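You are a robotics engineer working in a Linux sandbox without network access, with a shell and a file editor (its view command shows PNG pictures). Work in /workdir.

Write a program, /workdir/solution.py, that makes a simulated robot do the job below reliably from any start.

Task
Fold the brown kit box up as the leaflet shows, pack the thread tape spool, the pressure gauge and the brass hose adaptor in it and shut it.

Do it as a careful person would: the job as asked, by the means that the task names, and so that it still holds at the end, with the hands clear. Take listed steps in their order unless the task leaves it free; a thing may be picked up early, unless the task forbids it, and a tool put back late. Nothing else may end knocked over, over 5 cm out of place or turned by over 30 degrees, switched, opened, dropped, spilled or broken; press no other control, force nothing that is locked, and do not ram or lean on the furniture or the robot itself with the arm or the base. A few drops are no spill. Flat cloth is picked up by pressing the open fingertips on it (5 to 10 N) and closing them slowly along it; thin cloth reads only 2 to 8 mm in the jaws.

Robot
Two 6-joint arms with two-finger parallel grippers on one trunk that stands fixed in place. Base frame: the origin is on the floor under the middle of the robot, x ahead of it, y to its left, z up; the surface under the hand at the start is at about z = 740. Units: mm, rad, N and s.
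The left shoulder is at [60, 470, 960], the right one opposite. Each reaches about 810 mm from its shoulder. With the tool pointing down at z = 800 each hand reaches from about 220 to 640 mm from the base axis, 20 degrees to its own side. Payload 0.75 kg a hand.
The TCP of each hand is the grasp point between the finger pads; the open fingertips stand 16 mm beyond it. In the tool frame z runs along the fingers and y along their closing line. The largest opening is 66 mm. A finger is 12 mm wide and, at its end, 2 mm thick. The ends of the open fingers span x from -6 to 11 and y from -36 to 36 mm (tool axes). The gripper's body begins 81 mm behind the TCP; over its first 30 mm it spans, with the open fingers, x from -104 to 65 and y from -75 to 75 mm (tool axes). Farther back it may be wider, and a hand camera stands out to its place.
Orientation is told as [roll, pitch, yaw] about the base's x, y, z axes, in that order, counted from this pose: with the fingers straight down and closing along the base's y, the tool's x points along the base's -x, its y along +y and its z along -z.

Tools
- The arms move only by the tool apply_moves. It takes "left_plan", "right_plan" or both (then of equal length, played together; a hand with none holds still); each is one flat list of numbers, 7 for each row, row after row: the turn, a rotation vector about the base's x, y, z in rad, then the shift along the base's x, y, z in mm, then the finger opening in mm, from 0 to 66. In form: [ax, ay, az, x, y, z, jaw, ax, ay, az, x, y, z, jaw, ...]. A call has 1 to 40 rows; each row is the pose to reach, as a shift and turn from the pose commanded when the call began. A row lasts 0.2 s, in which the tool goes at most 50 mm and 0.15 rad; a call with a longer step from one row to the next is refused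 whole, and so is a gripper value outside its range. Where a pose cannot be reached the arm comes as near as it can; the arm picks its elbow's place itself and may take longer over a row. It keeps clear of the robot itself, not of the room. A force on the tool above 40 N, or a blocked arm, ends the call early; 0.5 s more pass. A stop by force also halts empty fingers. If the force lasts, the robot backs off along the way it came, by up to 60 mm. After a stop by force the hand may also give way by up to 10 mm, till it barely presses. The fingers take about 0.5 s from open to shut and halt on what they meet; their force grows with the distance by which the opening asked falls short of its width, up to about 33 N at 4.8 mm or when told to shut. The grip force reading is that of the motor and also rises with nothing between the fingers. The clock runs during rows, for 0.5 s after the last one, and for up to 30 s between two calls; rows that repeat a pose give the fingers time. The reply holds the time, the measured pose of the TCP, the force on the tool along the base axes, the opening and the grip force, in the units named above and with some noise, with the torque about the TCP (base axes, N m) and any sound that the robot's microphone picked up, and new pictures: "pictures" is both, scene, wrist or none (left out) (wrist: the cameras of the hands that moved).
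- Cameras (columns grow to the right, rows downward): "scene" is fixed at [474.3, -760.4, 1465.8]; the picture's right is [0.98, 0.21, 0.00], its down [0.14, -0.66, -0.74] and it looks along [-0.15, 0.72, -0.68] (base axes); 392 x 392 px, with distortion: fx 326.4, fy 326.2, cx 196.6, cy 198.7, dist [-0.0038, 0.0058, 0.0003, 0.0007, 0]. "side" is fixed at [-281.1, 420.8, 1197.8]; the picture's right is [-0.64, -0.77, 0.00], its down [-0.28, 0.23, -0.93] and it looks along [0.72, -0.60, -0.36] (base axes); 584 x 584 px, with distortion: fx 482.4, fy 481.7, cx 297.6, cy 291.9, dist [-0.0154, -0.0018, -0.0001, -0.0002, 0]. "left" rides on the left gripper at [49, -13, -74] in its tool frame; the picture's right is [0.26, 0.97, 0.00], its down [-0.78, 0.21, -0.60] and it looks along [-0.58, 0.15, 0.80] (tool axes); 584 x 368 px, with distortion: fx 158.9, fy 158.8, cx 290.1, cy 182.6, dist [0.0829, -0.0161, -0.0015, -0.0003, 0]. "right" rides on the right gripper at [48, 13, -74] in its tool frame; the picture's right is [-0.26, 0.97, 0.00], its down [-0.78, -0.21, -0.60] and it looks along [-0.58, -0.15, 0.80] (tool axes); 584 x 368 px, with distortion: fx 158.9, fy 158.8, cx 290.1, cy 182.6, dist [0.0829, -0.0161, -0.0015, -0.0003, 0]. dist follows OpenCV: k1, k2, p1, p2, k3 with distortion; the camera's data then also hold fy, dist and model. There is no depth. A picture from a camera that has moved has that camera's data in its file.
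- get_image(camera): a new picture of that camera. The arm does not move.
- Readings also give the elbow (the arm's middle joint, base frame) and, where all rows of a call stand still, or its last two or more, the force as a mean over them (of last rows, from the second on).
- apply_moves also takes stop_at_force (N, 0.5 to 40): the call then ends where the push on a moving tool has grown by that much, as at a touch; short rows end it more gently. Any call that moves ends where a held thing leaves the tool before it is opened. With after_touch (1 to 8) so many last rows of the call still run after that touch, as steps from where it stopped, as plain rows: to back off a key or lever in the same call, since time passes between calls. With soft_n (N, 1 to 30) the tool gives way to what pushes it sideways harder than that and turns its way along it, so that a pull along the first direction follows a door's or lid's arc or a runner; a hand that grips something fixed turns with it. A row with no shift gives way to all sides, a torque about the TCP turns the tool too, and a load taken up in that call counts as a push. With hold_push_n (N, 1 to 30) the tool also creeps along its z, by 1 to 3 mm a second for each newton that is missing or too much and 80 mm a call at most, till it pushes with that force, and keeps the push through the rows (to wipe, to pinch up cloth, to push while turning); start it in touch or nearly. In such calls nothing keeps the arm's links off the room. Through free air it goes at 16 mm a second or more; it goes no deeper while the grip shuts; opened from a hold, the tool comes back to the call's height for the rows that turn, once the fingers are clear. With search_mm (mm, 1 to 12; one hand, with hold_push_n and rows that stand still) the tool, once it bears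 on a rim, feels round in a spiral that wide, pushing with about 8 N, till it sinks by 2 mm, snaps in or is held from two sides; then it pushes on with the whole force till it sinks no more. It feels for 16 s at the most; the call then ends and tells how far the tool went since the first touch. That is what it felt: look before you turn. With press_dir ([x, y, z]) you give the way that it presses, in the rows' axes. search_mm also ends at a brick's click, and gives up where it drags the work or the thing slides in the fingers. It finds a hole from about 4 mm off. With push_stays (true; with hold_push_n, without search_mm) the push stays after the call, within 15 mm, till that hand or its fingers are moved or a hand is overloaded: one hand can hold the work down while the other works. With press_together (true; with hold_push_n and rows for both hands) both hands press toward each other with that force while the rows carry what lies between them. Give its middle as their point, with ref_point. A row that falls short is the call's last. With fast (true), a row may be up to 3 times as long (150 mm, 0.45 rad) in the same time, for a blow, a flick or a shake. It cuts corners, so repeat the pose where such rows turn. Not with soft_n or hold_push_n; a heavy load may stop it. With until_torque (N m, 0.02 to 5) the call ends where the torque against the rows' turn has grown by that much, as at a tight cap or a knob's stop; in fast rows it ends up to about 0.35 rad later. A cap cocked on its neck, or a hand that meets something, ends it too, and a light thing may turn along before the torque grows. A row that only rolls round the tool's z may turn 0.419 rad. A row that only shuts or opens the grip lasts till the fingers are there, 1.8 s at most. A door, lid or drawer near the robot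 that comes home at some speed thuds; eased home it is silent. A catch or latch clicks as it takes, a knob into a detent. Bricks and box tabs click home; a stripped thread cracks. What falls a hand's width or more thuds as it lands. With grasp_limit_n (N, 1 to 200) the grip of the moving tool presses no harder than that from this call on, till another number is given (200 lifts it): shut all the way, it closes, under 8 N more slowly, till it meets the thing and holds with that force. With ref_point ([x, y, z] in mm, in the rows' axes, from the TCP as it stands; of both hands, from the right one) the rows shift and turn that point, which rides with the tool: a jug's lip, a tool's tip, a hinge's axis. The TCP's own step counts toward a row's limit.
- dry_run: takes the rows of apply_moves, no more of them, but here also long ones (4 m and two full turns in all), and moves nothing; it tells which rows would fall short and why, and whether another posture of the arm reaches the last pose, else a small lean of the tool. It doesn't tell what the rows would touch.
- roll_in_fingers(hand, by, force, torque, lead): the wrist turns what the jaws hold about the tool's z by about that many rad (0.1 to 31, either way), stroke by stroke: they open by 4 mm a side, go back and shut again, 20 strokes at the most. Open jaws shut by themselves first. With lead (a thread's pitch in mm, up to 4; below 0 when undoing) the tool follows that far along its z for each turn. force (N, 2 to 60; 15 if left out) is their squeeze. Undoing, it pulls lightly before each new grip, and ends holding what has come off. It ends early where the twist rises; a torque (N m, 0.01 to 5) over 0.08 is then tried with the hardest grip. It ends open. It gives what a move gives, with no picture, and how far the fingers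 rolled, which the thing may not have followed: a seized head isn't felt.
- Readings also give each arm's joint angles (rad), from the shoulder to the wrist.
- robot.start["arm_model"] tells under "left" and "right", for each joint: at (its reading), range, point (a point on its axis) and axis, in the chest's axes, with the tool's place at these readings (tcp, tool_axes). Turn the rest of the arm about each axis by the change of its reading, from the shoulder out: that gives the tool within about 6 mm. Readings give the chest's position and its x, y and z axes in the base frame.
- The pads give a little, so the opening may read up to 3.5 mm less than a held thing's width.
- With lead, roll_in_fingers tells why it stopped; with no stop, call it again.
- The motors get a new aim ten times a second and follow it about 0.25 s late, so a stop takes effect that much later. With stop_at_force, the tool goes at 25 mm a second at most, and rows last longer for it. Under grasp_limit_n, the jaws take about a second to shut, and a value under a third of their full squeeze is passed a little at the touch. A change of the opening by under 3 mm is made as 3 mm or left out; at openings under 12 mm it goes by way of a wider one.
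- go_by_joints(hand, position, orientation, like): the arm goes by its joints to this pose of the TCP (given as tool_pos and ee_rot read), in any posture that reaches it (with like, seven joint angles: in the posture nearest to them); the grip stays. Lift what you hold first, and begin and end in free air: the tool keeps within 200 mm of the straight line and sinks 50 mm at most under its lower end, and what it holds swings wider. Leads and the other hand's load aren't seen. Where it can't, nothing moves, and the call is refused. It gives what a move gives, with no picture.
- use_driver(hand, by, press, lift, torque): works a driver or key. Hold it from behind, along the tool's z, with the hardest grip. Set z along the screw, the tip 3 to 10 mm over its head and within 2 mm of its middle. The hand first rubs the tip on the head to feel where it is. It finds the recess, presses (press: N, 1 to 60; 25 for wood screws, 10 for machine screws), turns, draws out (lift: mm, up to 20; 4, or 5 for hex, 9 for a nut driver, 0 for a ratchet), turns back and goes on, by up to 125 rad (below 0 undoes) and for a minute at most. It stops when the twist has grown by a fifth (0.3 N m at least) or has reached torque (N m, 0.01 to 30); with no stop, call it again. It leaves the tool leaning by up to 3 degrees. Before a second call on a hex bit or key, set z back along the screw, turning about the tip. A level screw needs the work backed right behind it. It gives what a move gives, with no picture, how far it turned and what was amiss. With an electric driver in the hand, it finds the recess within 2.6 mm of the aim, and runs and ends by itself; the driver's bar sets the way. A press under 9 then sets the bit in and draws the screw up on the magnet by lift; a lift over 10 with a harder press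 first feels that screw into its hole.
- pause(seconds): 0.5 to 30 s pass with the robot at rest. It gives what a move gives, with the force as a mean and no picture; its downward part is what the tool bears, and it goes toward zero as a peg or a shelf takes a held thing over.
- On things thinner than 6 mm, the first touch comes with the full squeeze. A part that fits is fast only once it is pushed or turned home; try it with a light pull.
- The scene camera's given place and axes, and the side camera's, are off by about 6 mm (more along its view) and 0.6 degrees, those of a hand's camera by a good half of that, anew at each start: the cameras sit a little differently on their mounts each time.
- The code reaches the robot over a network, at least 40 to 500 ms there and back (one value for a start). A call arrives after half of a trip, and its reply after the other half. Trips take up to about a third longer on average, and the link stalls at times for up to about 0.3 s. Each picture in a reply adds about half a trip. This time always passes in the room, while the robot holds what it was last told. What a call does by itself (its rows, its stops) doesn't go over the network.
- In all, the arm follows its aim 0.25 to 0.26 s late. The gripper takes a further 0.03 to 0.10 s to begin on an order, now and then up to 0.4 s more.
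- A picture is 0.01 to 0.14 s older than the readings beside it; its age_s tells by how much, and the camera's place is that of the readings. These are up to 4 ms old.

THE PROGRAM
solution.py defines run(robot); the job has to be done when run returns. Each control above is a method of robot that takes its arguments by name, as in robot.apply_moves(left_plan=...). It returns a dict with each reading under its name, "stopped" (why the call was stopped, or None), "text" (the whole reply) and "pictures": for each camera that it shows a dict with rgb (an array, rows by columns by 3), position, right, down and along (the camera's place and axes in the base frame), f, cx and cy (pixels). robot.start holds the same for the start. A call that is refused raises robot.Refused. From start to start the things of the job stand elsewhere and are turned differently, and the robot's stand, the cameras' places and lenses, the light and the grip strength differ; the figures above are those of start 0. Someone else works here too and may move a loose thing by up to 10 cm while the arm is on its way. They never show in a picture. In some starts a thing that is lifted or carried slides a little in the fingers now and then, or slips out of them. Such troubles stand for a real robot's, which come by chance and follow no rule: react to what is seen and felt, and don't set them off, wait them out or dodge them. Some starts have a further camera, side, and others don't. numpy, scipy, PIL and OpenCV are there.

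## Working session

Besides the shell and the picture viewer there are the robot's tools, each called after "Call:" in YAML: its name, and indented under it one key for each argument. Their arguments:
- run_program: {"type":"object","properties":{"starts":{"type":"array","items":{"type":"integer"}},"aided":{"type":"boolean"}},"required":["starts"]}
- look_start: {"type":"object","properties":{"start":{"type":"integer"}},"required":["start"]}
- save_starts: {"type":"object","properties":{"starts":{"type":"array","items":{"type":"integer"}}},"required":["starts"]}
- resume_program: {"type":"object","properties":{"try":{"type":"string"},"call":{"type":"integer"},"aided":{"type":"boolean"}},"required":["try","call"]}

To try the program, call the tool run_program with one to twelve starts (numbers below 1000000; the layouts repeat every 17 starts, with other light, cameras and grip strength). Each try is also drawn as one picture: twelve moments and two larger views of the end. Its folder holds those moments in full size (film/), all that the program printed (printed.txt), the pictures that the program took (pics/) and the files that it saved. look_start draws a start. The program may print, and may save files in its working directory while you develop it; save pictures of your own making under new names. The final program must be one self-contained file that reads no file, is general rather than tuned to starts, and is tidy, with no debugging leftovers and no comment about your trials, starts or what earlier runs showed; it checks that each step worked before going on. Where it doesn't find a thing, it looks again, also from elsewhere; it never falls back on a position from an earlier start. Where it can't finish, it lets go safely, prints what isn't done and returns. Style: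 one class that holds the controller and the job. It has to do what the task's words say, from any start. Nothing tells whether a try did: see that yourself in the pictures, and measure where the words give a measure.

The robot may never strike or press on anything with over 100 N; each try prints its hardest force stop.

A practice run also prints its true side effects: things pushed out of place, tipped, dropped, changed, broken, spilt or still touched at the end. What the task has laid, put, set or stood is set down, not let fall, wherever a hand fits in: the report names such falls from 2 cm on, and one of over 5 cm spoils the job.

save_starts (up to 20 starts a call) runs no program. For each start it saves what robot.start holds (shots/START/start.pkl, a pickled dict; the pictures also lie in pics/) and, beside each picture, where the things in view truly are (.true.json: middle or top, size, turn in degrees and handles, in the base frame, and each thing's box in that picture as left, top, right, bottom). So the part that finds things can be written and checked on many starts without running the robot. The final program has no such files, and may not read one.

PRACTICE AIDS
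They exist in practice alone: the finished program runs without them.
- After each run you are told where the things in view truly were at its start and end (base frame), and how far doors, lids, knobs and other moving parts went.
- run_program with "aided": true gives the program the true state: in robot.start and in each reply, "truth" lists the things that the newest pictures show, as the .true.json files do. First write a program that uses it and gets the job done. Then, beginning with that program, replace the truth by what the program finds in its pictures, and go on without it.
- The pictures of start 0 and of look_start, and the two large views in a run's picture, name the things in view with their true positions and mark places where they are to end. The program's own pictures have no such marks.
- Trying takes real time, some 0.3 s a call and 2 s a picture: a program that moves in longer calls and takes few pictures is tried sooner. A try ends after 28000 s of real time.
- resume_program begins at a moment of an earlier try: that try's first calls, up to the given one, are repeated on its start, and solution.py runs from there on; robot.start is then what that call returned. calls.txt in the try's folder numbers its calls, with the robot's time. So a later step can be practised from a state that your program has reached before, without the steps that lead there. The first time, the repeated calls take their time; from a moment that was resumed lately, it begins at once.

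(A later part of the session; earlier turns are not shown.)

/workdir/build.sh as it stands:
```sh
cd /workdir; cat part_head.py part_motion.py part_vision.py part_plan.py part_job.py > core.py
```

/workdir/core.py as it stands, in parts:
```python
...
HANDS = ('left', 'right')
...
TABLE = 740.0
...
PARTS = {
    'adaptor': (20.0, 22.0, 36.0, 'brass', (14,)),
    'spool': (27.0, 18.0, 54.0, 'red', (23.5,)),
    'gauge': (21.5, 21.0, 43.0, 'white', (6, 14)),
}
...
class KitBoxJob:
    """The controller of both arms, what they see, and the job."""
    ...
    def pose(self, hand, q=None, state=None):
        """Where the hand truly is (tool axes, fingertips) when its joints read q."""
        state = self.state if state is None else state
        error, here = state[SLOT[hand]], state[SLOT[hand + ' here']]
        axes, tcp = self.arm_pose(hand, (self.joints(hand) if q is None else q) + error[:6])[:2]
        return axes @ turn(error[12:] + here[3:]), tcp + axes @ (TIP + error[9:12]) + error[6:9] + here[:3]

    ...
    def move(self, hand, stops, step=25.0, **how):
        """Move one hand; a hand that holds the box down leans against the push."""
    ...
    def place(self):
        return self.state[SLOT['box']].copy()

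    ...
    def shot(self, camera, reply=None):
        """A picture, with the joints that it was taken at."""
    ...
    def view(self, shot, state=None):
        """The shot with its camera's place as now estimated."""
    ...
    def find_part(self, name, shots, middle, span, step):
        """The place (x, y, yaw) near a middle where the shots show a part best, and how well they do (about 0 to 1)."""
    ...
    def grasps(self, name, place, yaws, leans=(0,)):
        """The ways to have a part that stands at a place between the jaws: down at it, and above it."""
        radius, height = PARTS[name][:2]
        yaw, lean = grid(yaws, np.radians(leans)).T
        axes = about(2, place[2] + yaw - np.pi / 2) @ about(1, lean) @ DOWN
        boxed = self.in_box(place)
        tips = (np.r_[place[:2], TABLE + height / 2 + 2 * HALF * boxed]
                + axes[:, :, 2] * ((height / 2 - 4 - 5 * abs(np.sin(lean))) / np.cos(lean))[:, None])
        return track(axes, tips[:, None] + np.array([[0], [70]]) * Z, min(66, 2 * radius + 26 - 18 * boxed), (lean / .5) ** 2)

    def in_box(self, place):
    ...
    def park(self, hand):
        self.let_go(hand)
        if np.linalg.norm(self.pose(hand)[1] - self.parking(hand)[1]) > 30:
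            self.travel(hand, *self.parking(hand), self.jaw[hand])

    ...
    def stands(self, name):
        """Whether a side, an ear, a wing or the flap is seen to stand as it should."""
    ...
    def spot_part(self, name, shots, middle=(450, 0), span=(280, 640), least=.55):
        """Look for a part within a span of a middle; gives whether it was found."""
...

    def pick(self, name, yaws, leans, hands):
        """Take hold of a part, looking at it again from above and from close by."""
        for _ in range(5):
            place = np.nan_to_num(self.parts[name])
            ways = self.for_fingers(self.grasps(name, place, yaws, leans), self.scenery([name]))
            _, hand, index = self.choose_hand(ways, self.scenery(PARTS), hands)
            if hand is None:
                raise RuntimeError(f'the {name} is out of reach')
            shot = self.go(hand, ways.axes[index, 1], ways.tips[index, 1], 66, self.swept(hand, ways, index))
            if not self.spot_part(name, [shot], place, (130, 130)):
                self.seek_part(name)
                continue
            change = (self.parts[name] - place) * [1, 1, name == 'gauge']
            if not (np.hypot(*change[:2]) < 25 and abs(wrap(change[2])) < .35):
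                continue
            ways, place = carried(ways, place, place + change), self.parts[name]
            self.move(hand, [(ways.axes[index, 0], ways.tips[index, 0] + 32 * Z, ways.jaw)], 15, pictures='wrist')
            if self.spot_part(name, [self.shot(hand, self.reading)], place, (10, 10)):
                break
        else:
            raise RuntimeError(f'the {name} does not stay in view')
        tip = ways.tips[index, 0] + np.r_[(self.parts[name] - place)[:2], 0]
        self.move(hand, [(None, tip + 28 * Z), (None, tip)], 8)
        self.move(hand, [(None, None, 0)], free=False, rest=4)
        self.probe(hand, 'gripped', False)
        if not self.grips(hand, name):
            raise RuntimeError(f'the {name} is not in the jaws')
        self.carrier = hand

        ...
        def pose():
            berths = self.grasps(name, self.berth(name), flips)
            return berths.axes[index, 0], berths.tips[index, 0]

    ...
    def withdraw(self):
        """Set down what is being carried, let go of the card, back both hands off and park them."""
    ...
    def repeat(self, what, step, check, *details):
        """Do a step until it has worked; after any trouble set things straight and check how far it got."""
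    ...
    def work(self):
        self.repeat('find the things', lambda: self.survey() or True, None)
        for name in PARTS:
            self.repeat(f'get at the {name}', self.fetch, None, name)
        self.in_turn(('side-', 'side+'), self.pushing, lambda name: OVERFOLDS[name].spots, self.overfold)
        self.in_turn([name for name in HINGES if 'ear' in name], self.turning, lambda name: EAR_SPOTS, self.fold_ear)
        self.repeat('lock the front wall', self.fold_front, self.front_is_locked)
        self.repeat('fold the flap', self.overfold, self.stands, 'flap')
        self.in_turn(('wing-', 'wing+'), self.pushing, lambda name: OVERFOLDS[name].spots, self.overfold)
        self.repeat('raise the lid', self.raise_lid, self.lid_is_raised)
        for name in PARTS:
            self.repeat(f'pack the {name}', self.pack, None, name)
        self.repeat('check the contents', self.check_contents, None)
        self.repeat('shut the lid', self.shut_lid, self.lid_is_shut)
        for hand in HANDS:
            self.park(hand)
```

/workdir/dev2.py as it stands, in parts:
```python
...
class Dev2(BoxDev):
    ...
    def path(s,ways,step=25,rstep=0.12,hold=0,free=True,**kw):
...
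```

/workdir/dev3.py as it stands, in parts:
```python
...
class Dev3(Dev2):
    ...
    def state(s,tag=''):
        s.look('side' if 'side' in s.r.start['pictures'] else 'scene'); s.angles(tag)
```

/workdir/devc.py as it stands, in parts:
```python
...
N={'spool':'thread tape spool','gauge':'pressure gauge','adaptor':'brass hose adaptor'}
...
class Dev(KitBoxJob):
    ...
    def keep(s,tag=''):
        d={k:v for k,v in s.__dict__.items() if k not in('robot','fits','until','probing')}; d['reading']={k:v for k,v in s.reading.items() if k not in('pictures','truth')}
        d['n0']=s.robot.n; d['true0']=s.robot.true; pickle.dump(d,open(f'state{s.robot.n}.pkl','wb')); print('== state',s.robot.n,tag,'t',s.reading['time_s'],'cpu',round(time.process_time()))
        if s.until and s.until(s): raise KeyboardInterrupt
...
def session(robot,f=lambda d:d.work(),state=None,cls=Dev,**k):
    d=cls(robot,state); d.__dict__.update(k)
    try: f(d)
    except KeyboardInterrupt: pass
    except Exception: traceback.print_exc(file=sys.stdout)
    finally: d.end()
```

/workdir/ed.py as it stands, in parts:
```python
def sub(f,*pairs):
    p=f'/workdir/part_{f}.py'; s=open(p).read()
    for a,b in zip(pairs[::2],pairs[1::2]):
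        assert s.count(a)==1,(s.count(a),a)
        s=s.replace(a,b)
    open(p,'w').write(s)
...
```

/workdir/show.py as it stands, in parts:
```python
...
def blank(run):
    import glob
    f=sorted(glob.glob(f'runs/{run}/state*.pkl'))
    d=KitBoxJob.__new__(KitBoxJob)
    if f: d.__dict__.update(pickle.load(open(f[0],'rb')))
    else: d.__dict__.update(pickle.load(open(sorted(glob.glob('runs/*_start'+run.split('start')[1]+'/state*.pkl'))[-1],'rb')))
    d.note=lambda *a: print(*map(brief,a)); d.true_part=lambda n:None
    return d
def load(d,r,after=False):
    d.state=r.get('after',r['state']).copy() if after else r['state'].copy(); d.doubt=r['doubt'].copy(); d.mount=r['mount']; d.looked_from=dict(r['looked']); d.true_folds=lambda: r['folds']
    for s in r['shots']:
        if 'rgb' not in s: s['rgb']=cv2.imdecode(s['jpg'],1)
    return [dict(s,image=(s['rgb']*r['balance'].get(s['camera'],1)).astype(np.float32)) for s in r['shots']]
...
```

```bash
cd /workdir; cat runs/063_start24/out.txt | cut -c1-220; echo; cat runs/063_start21/out.txt | cut -c1-220
```

```text
[6] tour (1.0 0.0) (420.9 -41.9 -0.5)
[14] tour (421.5 498.5) (419.7 -46.6 -0.5)
[14] tour (962.0 7.5) (479.9 56.7 2.7)
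[14] tour (962.0 7.5) (479.9 56.7 2.7)
[14] part adaptor (283.8 -245.3 0.0) 6.7 10 (276.0 -251.0 1.0)
[14] part spool (408.7 -348.0 0.0) 6.5 10 (403.0 -351.0 -2.2)
[14] part gauge (435.1 -432.9 -2.6) 4.5 10 (422.0 -438.0 -2.6)
[14] DONE find the things
== state 14 find the things t 46.2 cpu 7
[14] DONE get at the adaptor
== state 14 get at the adaptor t 46.2 cpu 7
[14] DONE get at the spool
== state 14 get at the spool t 46.2 cpu 7
[14] DONE get at the gauge
== state 14 get at the gauge t 46.2 cpu 7

[6] tour (1.0 0.0) (438.3 202.1 0.4)
[14] tour (1068.5 8.0) (442.8 196.3 0.4)
[14] tour (461.5 546.5) (390.1 298.6 3.5)
[14] tour (1068.5 8.0) (442.8 196.3 0.4)
[14] part adaptor (405.6 -0.9 0.0) 4.9 10 (407.0 -2.0 -2.6)
[14] part spool (492.9 -50.9 0.0) 6.5 10 (495.0 -53.0 -3.4)
[14] part gauge (596.7 -95.3 -0.3) 6.8 10 (605.0 -101.0 -0.3)
[14] DONE find the things
== state 14 find the things t 48.1 cpu 7
[14] DONE get at the adaptor
== state 14 get at the adaptor t 48.1 cpu 7
[15] part spool (487.6 -53.1 0.0) 0.9 1 (495.0 -53.0 -3.4)
[16] part spool (485.1 -53.8 0.0) 0.8 1 (495.0 -53.0 -3.4)
[18] gripped r tip (-69.9 -244.8 0.5) miss (-1.6 -1.0 -2.9) F (-3.1 -1.5 2.5) jaw 52.2 box (442.8 196.3 25.4) (-2.2 1.3 0.4) {}
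[18] aside spool right 5.6 (485.1 -53.8 0.0) (560.6 -199.6 744.9)
[18] carry 0 3.2 28.0 91.9
[22] put r tip (-67.2 -408.4 0.1) miss (-4.0 -0.2 -3.3) F (-0.6 -0.3 5.4) jaw 52.2 box (442.8 196.3 25.4) (-2.2 1.3 0.4) {}
[24] part spool (559.7 -200.3 0.0) 0.9 1 (567.0 -200.0 -3.6)
[24] DONE get at the spool
== state 24 get at the spool t 78.8 cpu 8
[25] part gauge (584.7 -97.8 nan) 0.8 1 (605.0 -101.0 -0.3)
[26] part gauge (578.0 -95.1 nan) 0.8 1 (605.0 -101.0 -0.3)
[28] gripped r tip (1.8 -319.7 7.0) miss (2.0 2.7 1.2) F (-1.1 -0.5 2.8) jaw 0.0 box (442.8 196.3 25.4) (-2.2 1.3 0.4) {}
While trying to get at the gauge: the gauge is not in the jaws.
[34] watch 177.0 0.5 (0.1 -0.0 -0.0)
[36] part adaptor (407.6 -6.9 0.0) 1.3 2 (407.0 -2.0 -2.6)
[38] part spool (566.4 -201.0 0.0) 1.6 2 (567.0 -200.0 -3.6)
[40] part gauge (537.8 -81.3 nan) 0.0 2 (631.0 -117.0 -1.7)
[41] part gauge (631.6 -110.4 -1.9) 0.9 1 (631.0 -117.0 -1.7)
[42] part gauge (618.2 -110.4 -1.5) 0.8 1 (631.0 -117.0 -1.7)
[43] part gauge (618.4 -112.9 -1.5) 0.8 1 (631.0 -117.0 -1.7)
[44] part gauge (616.0 -114.7 -1.5) 0.8 1 (631.0 -117.0 -1.7)
[46] gripped r tip (28.0 -353.2 7.1) miss (2.6 0.9 2.0) F (2.9 -0.5 1.3) jaw 40.8 box (443.0 196.1 25.4) (-2.0 1.1 0.4) {}
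[46] aside gauge right 11.1 (616.0 -114.7 -1.5) (682.0 -278.8 746.5)
[47] carry 0 3.2 28.0 54.4
[51] put r tip (12.0 -530.3 5.9) miss (-0.6 1.2 0.8) F (-11.7 2.8 5.9) jaw 40.8 box (443.0 196.1 25.4) (-2.0 1.1 0.4) {}
[53] part gauge (680.4 -279.7 -1.9) 0.8 1 (690.0 -282.0 -1.9)
[53] DONE get at the gauge
== state 53 get at the gauge t 144.4 cpu 9
```

```bash
cd /workdir; cat show2.py | head -30; python3 show2.py 063_start21 "[25,26,43,44]" 1.3 "(100,0,484,368)"
```

```text
from show import *
run=sys.argv[1]; recs=pickle.load(open(f'runs/{run}/fits.pkl','rb')); d=blank(run); ims=[]
for n in eval(sys.argv[2]):
    r=[r for r in recs if r['n']==n][-1]; im=np.ascontiguousarray(load(d,r)[0]['rgb'])
    if len(sys.argv)>4: x0,y0,x1,y1=eval(sys.argv[4]); im=im[y0:y1,x0:x1]
    im=cv2.resize(im,None,fx=float(sys.argv[3]),fy=float(sys.argv[3]),interpolation=cv2.INTER_CUBIC); cv2.putText(im,str(n),(5,18),0,.6,(255,255,0),2); ims.append(im)
tools.sheet(ims,len(ims))
```

View /workdir/v/a.png

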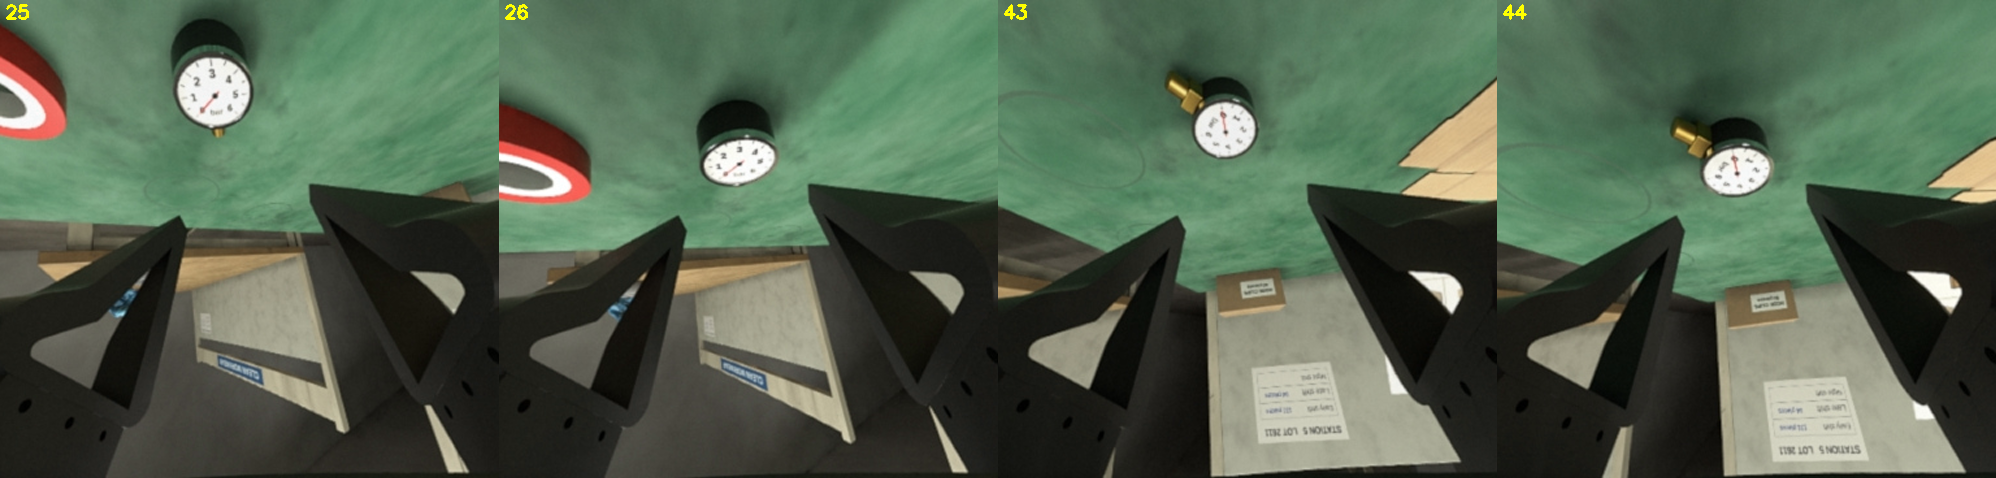

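```bash
cd /workdir; cat show.py; cat > t27.py <<'E'
from show import *
for run in sys.argv[1:]:
    recs=pickle.load(open(f'runs/{run}/fits.pkl','rb')); d=blank(run)
    parts=[r for r in recs if r['kind']=='part' and len(r['shots'])==1 and r['shots'][0]['camera'] in HANDS]
    for a,b in zip(parts,parts[1:]):
        if b['n']==a['n']+1 and a['args'][0]==b['args'][0] and tuple(b['args'][2])==(10,10):
            name=a['args'][0]; sa=load(d,a); sb=load(d,b); d.edges=b['edges']; h=sb[0]['camera']; base=d.state.copy()
            t=b['true'].get(N[name]); out=[]
            p0=d.find_part(name,sb,np.array(b['args'][1]),(12,12),2)[0]
            for dz in np.arange(-12,12.1,2):
                d.state=base.copy(); d.state[SLOT[h+' here'].start+2]+=dz
                p,s=d.find_part(name,sa+sb,p0,(24,24),3); out.append((s,dz,p))
            s,dz,p=max(out,key=lambda o:o[0])
            tc=np.array(t['centre'][:2])-(8*np.array([np.cos(np.radians(t['yaw']-90)),np.sin(np.radians(t['yaw']-90))]) if name=='gauge' else 0) if t else np.zeros(2)
            d.state=base; ax=d.pose(h,sb[0]['q'][h])[0]
            print(run[-2:],b['n'],name,h[0],'lean %2.0f'%np.degrees(np.arccos(-ax[2,2])),'dz',dz,'err',(p0[:2]-tc).round(0),'->',(p[:2]-tc).round(0),' '.join('%d'%(o[0]*50) for o in out))
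E
python3 t27.py 063_start21 062_start20 062_start22 062_start28
```

```text
import sys,pickle
from devc import *
import tools
def blank(run):
    import glob
    f=sorted(glob.glob(f'runs/{run}/state*.pkl'))
    d=KitBoxJob.__new__(KitBoxJob)
    if f: d.__dict__.update(pickle.load(open(f[0],'rb')))
    else: d.__dict__.update(pickle.load(open(sorted(glob.glob('runs/*_start'+run.split('start')[1]+'/state*.pkl'))[-1],'rb')))
    d.note=lambda *a: print(*map(brief,a)); d.true_part=lambda n:None
    return d
def load(d,r,after=False):
    d.state=r.get('after',r['state']).copy() if after else r['state'].copy(); d.doubt=r['doubt'].copy(); d.mount=r['mount']; d.looked_from=dict(r['looked']); d.true_folds=lambda: r['folds']
    for s in r['shots']:
        if 'rgb' not in s: s['rgb']=cv2.imdecode(s['jpg'],1)
    return [dict(s,image=(s['rgb']*r['balance'].get(s['camera'],1)).astype(np.float32)) for s in r['shots']]
def draw(d,s,scale=1.5,folds=None,text=''):
    v=d.view(s); im=cv2.resize(np.clip(s['image'],0,255).astype(np.uint8),None,fx=scale,fy=scale,interpolation=cv2.INTER_CUBIC)
    _,_,px,_,_,free=d.outline(v,d.frames(folds),6)
    for p,f in zip(px,free): cv2.circle(im,tuple(int(x) for x in (p+.5)*scale),1,(0,255,255) if f else (255,0,255),-1)
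    cv2.putText(im,text,(5,18),0,.6,(255,255,0),2)
    return im
if __name__=='__main__':
    run=sys.argv[1]; recs=pickle.load(open(f'runs/{run}/fits.pkl','rb')); d=blank(run); ims=[]
    for n in eval(sys.argv[2]):
        rs=[r for r in recs if r['n']==n]
        if not rs: print('none',n); continue
        r=rs[-1]; sh=load(d,r,True)
        ims.append(draw(d,sh[0],float(sys.argv[4]) if len(sys.argv)>4 else 1.3,text=f"{n} {r['kind']} {r.get('tag','')}"))
    tools.sheet(ims,int(sys.argv[3]) if len(sys.argv)>3 else 2)
21 16 spool r lean 10 dz 6.0 err [-10.  -2.] -> [-6.  2.] 40 49 54 59 68 78 83 87 91 92 90 89 86
21 26 gauge r lean 40 dz 8.0 err [-19.   4.] -> [-4.  3.] 51 53 57 62 65 67 71 76 81 87 92 92 90
21 44 gauge r lean 30 dz 10.0 err [-16.  -6.] -> [-4.  3.] 62 62 66 67 71 75 77 80 82 85 89 92 91
20 16 gauge r lean 20 dz 8.0 err [-5. -4.] -> [ 2. -0.] 64 67 71 73 75 77 79 81 83 85 87 87 86
20 26 adaptor r lean  0 dz 12.0 err [-5. -1.] -> [2. 1.] 70 72 74 76 78 81 82 84 86 87 90 93 94
20 36 spool l lean 20 dz 0.0 err [3. 2.] -> [3. 2.] 58 68 81 84 90 93 93 88 85 82 78 75 71
20 212 spool l lean 20 dz 2.0 err [-2.  1.] -> [1. 0.] 43 52 59 71 80 85 91 95 92 88 85 82 77
20 451 adaptor r lean  1 dz 12.0 err [-1.  4.] -> [ 2. -2.] 54 56 56 59 61 62 64 65 67 69 71 73 75
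20 463 spool l lean  0 dz -2.0 err [ 2. -2.] -> [ 2. -2.] 58 70 80 87 91 92 92 89 86 84 83 80 77
20 475 spool r lean 38 dz -4.0 err [ 1. -3.] -> [ 2. -3.] 71 85 90 91 92 88 86 84 82 81 80 77 75
20 486 spool r lean  1 dz 0.0 err [ 0. -0.] -> [ 1. -0.] 50 61 68 82 88 91 92 91 88 86 84 81 77
20 497 gauge r lean  2 dz 6.0 err [ 1. -2.] -> [-2.  1.] 78 80 83 84 86 86 87 88 88 89 89 87 87
20 510 gauge r lean  2 dz 10.0 err [ 2. -0.] -> [ 3. -3.] 77 77 79 80 83 85 86 87 88 89 90 91 89
20 520 gauge r lean  1 dz 12.0 err [-3.  0.] -> [ 4. -3.] 76 77 78 79 80 82 83 84 86 87 86 88 90
20 534 gauge r lean  2 dz 6.0 err [2. 2.] -> [ 1. -2.] 75 78 80 81 83 84 87 88 88 90 89 88 87
20 546 gauge l lean  0 dz 6.0 err [ 3. -1.] -> [ 2. -4.] 79 81 83 84 85 84 85 87 89 89 88 86 84
22 42 gauge r lean  0 dz 8.0 err [ 5. -1.] -> [ 9. -4.] 75 79 80 82 83 85 86 87 86 87 87 86 84
22 406 adaptor r lean  1 dz 12.0 err [ 0. -2.] -> [6. 4.] 71 73 73 77 78 81 81 83 83 85 88 91 93
22 426 adaptor r lean 30 dz -2.0 err [7. 2.] -> [7. 2.] 57 58 59 59 59 60 59 57 54 52 50 49 47
22 428 adaptor r lean 30 dz -6.0 err [8. 2.] -> [8. 2.] 65 66 67 69 67 66 63 61 60 57 55 53 51
22 441 adaptor r lean  0 dz 10.0 err [3. 0.] -> [10.  0.] 77 79 81 82 84 84 85 86 87 89 90 90 90
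22 452 spool r lean  1 dz 4.0 err [-76. -84.] -> [-60. -68.] 35 39 42 44 45 46 45 46 46 44 43 42 41
22 455 spool r lean  1 dz 4.0 err [ 4. -3.] -> [ 4. -1.] 46 55 68 78 84 88 91 93 93 90 87 84 82
22 466 gauge r lean  1 dz 4.0 err [5. 0.] -> [ 6. -1.] 74 76 79 81 83 84 85 85 86 85 85 84 84
28 16 spool l lean 40 dz 2.0 err [1. 4.] -> [4. 3.] 43 47 54 64 74 82 89 95 91 87 82 77 72
28 27 gauge r lean 40 dz 6.0 err [-6. -2.] -> [ 4. -0.] 56 59 64 66 68 75 80 84 89 92 89 85 80
28 168 adaptor r lean  0 dz 10.0 err [0. 5.] -> [ 2. -1.] 47 49 53 55 58 59 60 59 60 60 61 62 61
28 335 spool r lean 20 dz 0.0 err [ 0. -2.] -> [ 1. -2.] 57 63 74 78 81 86 89 88 86 83 81 78 74
28 415 adaptor r lean  0 dz 8.0 err [2. 5.] -> [1. 0.] 47 52 55 57 58 60 60 60 61 61 62 60 58
28 427 spool r lean  0 dz 4.0 err [ 0. -1.] -> [-1. -3.] 40 43 51 61 72 80 84 87 88 86 85 84 82
28 438 gauge r lean  0 dz 6.0 err [-2. -1.] -> [ 2. -3.] 78 79 81 82 84 85 86 88 89 90 89 89 87
```

```bash
cd /workdir; cat > t28.py <<'E'
from show import *
for run in sys.argv[1:]:
    recs=pickle.load(open(f'runs/{run}/fits.pkl','rb')); d=blank(run)
    parts=[r for r in recs if r['kind']=='part' and len(r['shots'])==1 and r['shots'][0]['camera'] in HANDS]
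    for a,b in zip(parts,parts[1:]):
        if b['n']==a['n']+1 and a['args'][0]==b['args'][0] and tuple(b['args'][2])==(10,10):
            name=a['args'][0]; sa=load(d,a); sb=load(d,b); d.edges=b['edges']; h=sb[0]['camera']
            t=b['true'].get(N[name]); P=[];T=[]
            for s in (sa,sb):
                p=d.find_part(name,s,np.array(b['args'][1]),(12,12),3)[0]; p=d.find_part(name,s,p,(8,8),2)[0]; e=d.view(s[0])['eye']; P.append(p[:2]); T.append((p[:2]-e[:2])/(e[2]-TABLE-PARTS[name][1]*.8))
            dt=T[1]-T[0]; rise=-(dt@(P[1]-P[0]))/(dt@dt+.06)
            tc=np.array(t['centre'][:2])-(8*np.array([np.cos(np.radians(t['yaw']-90)),np.sin(np.radians(t['yaw']-90))]) if name=='gauge' else 0) if t else np.zeros(2)
            ax=d.pose(h,sb[0]['q'][h])[0]
            print(run[-2:],b['n'],name,h[0],'lean %3.0f'%np.degrees(np.arcsin(ax[2,0])),'t %.2f dt %.2f'%(np.hypot(*T[1]),np.hypot(*dt)),'d',(P[1]-P[0]).round(1),'rise %.1f'%rise,'err',(P[1]-tc).round(0),'->',(P[1]+T[1]*rise-tc).round(0))
E
python3 t28.py 063_start21 062_start2[0-9] 062_start32 2>&1 | head -0; python3 t28.py 063_start21 062_start20 062_start21 062_start22 062_start28 062_start29 062_start32
```

```text
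21 16 spool r lean -10 t 0.59 dt 0.19 d [-2.1 -1.2] rise 4.8 err [-10.  -1.] -> [-7.  0.]
21 26 gauge r lean -40 t 1.39 dt 0.55 d [-6.7  2.7] rise 10.2 err [-19.   4.] -> [-5.  2.]
21 44 gauge r lean -30 t 1.06 dt 0.29 d [-5.4 -0.6] rise 8.7 err [-16.  -6.] -> [-9. -0.]
20 16 gauge r lean -20 t 0.74 dt 0.29 d [-1.1  0.8] rise 0.8 err [-5. -3.] -> [-5. -3.]
20 26 adaptor r lean  -0 t 0.34 dt 0.10 d [-1.9 -0.1] rise 2.7 err [-5. -1.] -> [-4. -1.]
20 36 spool l lean -20 t 0.81 dt 0.23 d [-0.2 -0.1] rise 0.1 err [3. 2.] -> [3. 2.]
20 212 spool l lean -20 t 0.81 dt 0.24 d [-2.   0.4] rise 3.8 err [-2.  1.] -> [ 1. -1.]
20 451 adaptor r lean  -1 t 0.37 dt 0.12 d [0.7 2.9] rise 2.2 err [-2.  4.] -> [-2.  4.]
20 463 spool l lean  -0 t 0.45 dt 0.11 d [-1.   0.9] rise 0.3 err [ 2. -2.] -> [ 2. -2.]
20 475 spool r lean  38 t 0.19 dt 0.02 d [ 1.6 -1.3] rise 0.6 err [ 3. -3.] -> [ 3. -3.]
20 486 spool r lean  -0 t 0.40 dt 0.13 d [-0.7  0.1] rise 0.8 err [ 0. -1.] -> [ 0. -1.]
20 497 gauge r lean  -2 t 0.41 dt 0.09 d [ 1.  -1.1] rise 2.0 err [ 1. -1.] -> [ 1. -1.]
20 510 gauge r lean   2 t 0.38 dt 0.13 d [1.2 0.2] rise -1.8 err [ 2. -0.] -> [ 1. -0.]
20 520 gauge r lean   0 t 0.36 dt 0.08 d [-2.  -0.2] rise 2.0 err [-3.  0.] -> [-2. -0.]
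20 534 gauge r lean   2 t 0.34 dt 0.10 d [0.  0.8] rise 1.0 err [2. 2.] -> [1. 1.]
20 546 gauge l lean  -0 t 0.45 dt 0.10 d [ 1.3 -0.7] rise -0.6 err [ 3. -1.] -> [ 3. -1.]
21 16 spool r lean -10 t 0.60 dt 0.20 d [-1.4  0.2] rise 2.2 err [-10.   0.] -> [-9.  1.]
21 79 gauge r lean -40 t 1.34 dt 0.48 d [-10.8   1.4] rise 17.1 err [-20.   4.] -> [3. 2.]
21 90 adaptor l lean -10 t 0.59 dt 0.24 d [-1.8  0.1] rise 2.9 err [-7.  2.] -> [-6.  1.]
21 238 gauge r lean -20 t 0.85 dt 0.25 d [1.3 1.4] rise -2.2 err [-4.  2.] -> [-6.  3.]
21 440 adaptor l lean   0 t 0.42 dt 0.11 d [1.9 3. ] rise 1.6 err [-6.  6.] -> [-6.  6.]
21 450 spool r lean  -0 t 0.42 dt 0.10 d [-1.1  0.4] rise 1.6 err [-4.  2.] -> [-4.  2.]
21 463 spool l lean   0 t 0.42 dt 0.08 d [-1.7 -0.3] rise 0.1 err [-2.  0.] -> [-2.  0.]
22 42 gauge r lean  -0 t 0.41 dt 0.14 d [-0.3 -0.9] rise -0.5 err [ 5. -1.] -> [ 5. -0.]
22 406 adaptor r lean   0 t 0.43 dt 0.15 d [ 0.2 -1.9] rise 0.5 err [ 0. -2.] -> [ 0. -2.]
22 426 adaptor r lean  30 t 0.12 dt 0.02 d [0.1 0.6] rise 0.1 err [7. 2.] -> [7. 2.]
22 428 adaptor r lean  30 t 0.12 dt 0.03 d [1.3 0.1] rise 0.3 err [8. 2.] -> [8. 2.]
22 441 adaptor r lean   0 t 0.43 dt 0.13 d [-0.7  0.2] rise 1.1 err [3. 0.] -> [4. 0.]
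22 452 spool r lean  -0 t 0.10 dt 0.24 d [-28.9 -28.9] rise -83.2 err [-89. -98.] -> [ -87. -106.]
22 455 spool r lean  -0 t 0.40 dt 0.08 d [-0.8 -1.6] rise 1.8 err [ 3. -4.] -> [ 3. -3.]
22 466 gauge r lean  -1 t 0.44 dt 0.11 d [-0.2  0.1] rise 0.3 err [5. 1.] -> [5. 0.]
28 16 spool l lean -40 t 1.24 dt 0.40 d [-1.1  0.2] rise 2.0 err [1. 3.] -> [4. 4.]
28 27 gauge r lean -40 t 1.41 dt 0.56 d [-3.4 -0.6] rise 5.2 err [-6. -2.] -> [ 1. -1.]
28 168 adaptor r lean   0 t 0.45 dt 0.15 d [-0.8  1.6] rise 3.0 err [0. 5.] -> [0. 3.]
28 335 spool r lean -20 t 0.83 dt 0.22 d [-0.8 -0.7] rise 1.2 err [ 0. -3.] -> [ 0. -2.]
28 415 adaptor r lean  -0 t 0.43 dt 0.10 d [1.1 1.2] rise 1.7 err [2. 5.] -> [2. 4.]
28 427 spool r lean   0 t 0.43 dt 0.13 d [-0.2  1.2] rise 1.7 err [ 0. -0.] -> [-0. -1.]
28 438 gauge r lean   0 t 0.42 dt 0.11 d [-1.1  0.8] rise 2.1 err [-2. -1.] -> [-1. -1.]
29 141 adaptor r lean  -0 t 0.45 dt 0.14 d [1.9 0.4] rise -1.2 err [ 1. -7.] -> [ 1. -7.]
29 418 adaptor r lean   0 t 0.45 dt 0.17 d [-1.8 -0.3] rise 3.3 err [-7. -2.] -> [-5. -2.]
29 429 spool r lean   0 t 0.41 dt 0.12 d [-2.2 -1.4] rise 4.0 err [-4. -5.] -> [-2. -4.]
29 444 gauge r lean   0 t 0.42 dt 0.12 d [ 2.  -2.6] rise 3.3 err [ 3. -8.] -> [ 2. -7.]
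32 16 gauge r lean  20 t 0.16 dt 0.07 d [-1.4  0.6] rise 1.5 err [-5. -3.] -> [-4. -3.]
32 347 adaptor r lean   0 t 0.42 dt 0.14 d [ 1.7 -2.8] rise 2.3 err [ 1. -6.] -> [ 1. -6.]
32 358 spool r lean   0 t 0.39 dt 0.09 d [ 0.6 -0.2] rise 0.7 err [ 1. -3.] -> [ 1. -3.]
32 369 gauge r lean   0 t 0.44 dt 0.12 d [0.8 0.1] rise -1.3 err [-3. -2.] -> [-3. -2.]
```

```bash
cd /workdir; cat ed.py; cat > e12.py <<'E'
from ed import *
sub('job','''            self.move(hand, [(ways.axes[index, 0], ways.tips[index, 0] + 32 * Z, ways.jaw)], 15, pictures='wrist')
            if self.spot_part(name, [self.shot(hand, self.reading)], place, (10, 10)):
                break
        else:
            raise RuntimeError(f'the {name} does not stay in view')
        tip = ways.tips[index, 0] + np.r_[(self.parts[name] - place)[:2], 0]
''','''            self.move(hand, [(ways.axes[index, 0], ways.tips[index, 0] + 32 * Z, ways.jaw)], 15, pictures='wrist')
            close = self.shot(hand, self.reading)
            if self.spot_part(name, [close], place, (10, 10)):
                break
        else:
            raise RuntimeError(f'the {name} does not stay in view')
        tip = ways.tips[index, 0] + self.parallax(name, (shot, close), np.array([place[:2], self.parts[name][:2]]))
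''')
sub('job','''    def pick(self, name, yaws, leans, hands):''','''    def parallax(self, name, shots, spots):
        """How far a part is from the first of two spots at which it seemed to be; they differ if the hand's height is misjudged."""
        eyes = np.array([self.view(shot)['eye'] for shot in shots])
        slopes = (spots - eyes[:, :2]) / (eyes[:, 2:] - TABLE - .8 * PARTS[name][1])
        shift, change = spots[1] - spots[0], slopes[1] - slopes[0]
        higher = np.clip(-(change @ shift) / (change @ change + .06), -2, 9)
        return np.r_[shift + slopes[1] * higher, -higher]

    def pick(self, name, yaws, leans, hands):''')
sub('plan','''min(66, 2 * radius + 26 - 18 * boxed), (lean / .5) ** 2)''','''min(66, 2 * radius + 26 - 18 * boxed),
                     (lean / np.where(lean < 0, .35, .5)) ** 2)''')
sub('job','''        self.repeat('shut the lid', self.shut_lid, self.lid_is_shut)
        for hand in HANDS:
            self.park(hand)
''','''        self.repeat('shut the lid', self.shut_lid, self.lid_is_shut)

    def run(self):
        """Do the job, get the hands clear whatever has happened, and tell how it stands."""
        try:
            self.work()
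            print('The box is folded, packed and shut.')
        except RuntimeError as error:
            print(f'The job is not finished: I {error}, nor what comes after that. Done: {", ".join(self.done) or "nothing"}.')
        for _ in range(3):
            try:
                return self.withdraw()
            except (RuntimeError, self.robot.Refused) as error:
                print(f'While getting the hands clear: {error}.')


def run(robot):
    KitBoxJob(robot).run()
''')
E
python3 e12.py; sh build.sh
cat > final.py <<'E'
import ast,re,sys
src=open('core.py').read(); lines=src.split('\n'); drop=set()
for node in ast.walk(ast.parse(src)):
    if isinstance(node,ast.Expr) and isinstance(node.value,ast.Call) and isinstance(node.value.func,ast.Attribute) and node.value.func.attr in('note','probe','keep') and getattr(node.value.func.value,'id','')=='self':
        drop|=set(range(node.lineno-1,node.end_lineno))
out='\n'.join(l for i,l in enumerate(lines) if i not in drop and not l.endswith('# dev'))
ast.parse(out); assert not re.search(r'self\.(note|probe|keep|true_)',out)
open(sys.argv[1],'w').write(out); print(len(out.split('\n')),'lines')
E
python3 final.py fin.py; python3 -m pyflakes fin.py 2>&1 | head; grep -n "def session" -A8 devc.py
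```

```text
def sub(f,*pairs):
    p=f'/workdir/part_{f}.py'; s=open(p).read()
    for a,b in zip(pairs[::2],pairs[1::2]):
        assert s.count(a)==1,(s.count(a),a)
        s=s.replace(a,b)
    open(p,'w').write(s)
def between(f,a,b,new):
    p=f'/workdir/part_{f}.py'; s=open(p).read(); assert s.count(a)==1,(s.count(a),a); i=s.index(a); j=s.index(b,i) if b else len(s)
    open(p,'w').write(s[:i]+new+s[j:])
2254 lines
python3.13: No module named pyflakes
66:def session(robot,f=lambda d:d.work(),state=None,cls=Dev,**k):
67-    d=cls(robot,state); d.__dict__.update(k)
68-    try: f(d)
69-    except KeyboardInterrupt: pass
70-    except Exception: traceback.print_exc(file=sys.stdout)
71-    finally: d.end()
```

```bash
cd /workdir; sed -i 's/f=lambda d:d.work()/f=lambda d:d.run()/' devc.py; sed -i "s/print('== state',s.robot.n,tag,'t',s.reading\['time_s'\],'cpu',round(time.process_time()))/print('== state',s.robot.n,tag,'t',s.reading['time_s'],'cpu',round(time.process_time()))/" devc.py; cat > solution.py <<'E'
import sys; sys.path.insert(0,'/workdir')
from devc import *
def run(robot): session(robot, probing=True)
E
free -m; df -h /workdir | tail -1; du -sh runs
```

```text
               total        used        free      shared  buff/cache   available
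Mem:            3984         340        3330          13         556        3644
Swap:              0           0           0
/dev/vda        252G  7.3G   74G   9% /
5.8G	runs
```

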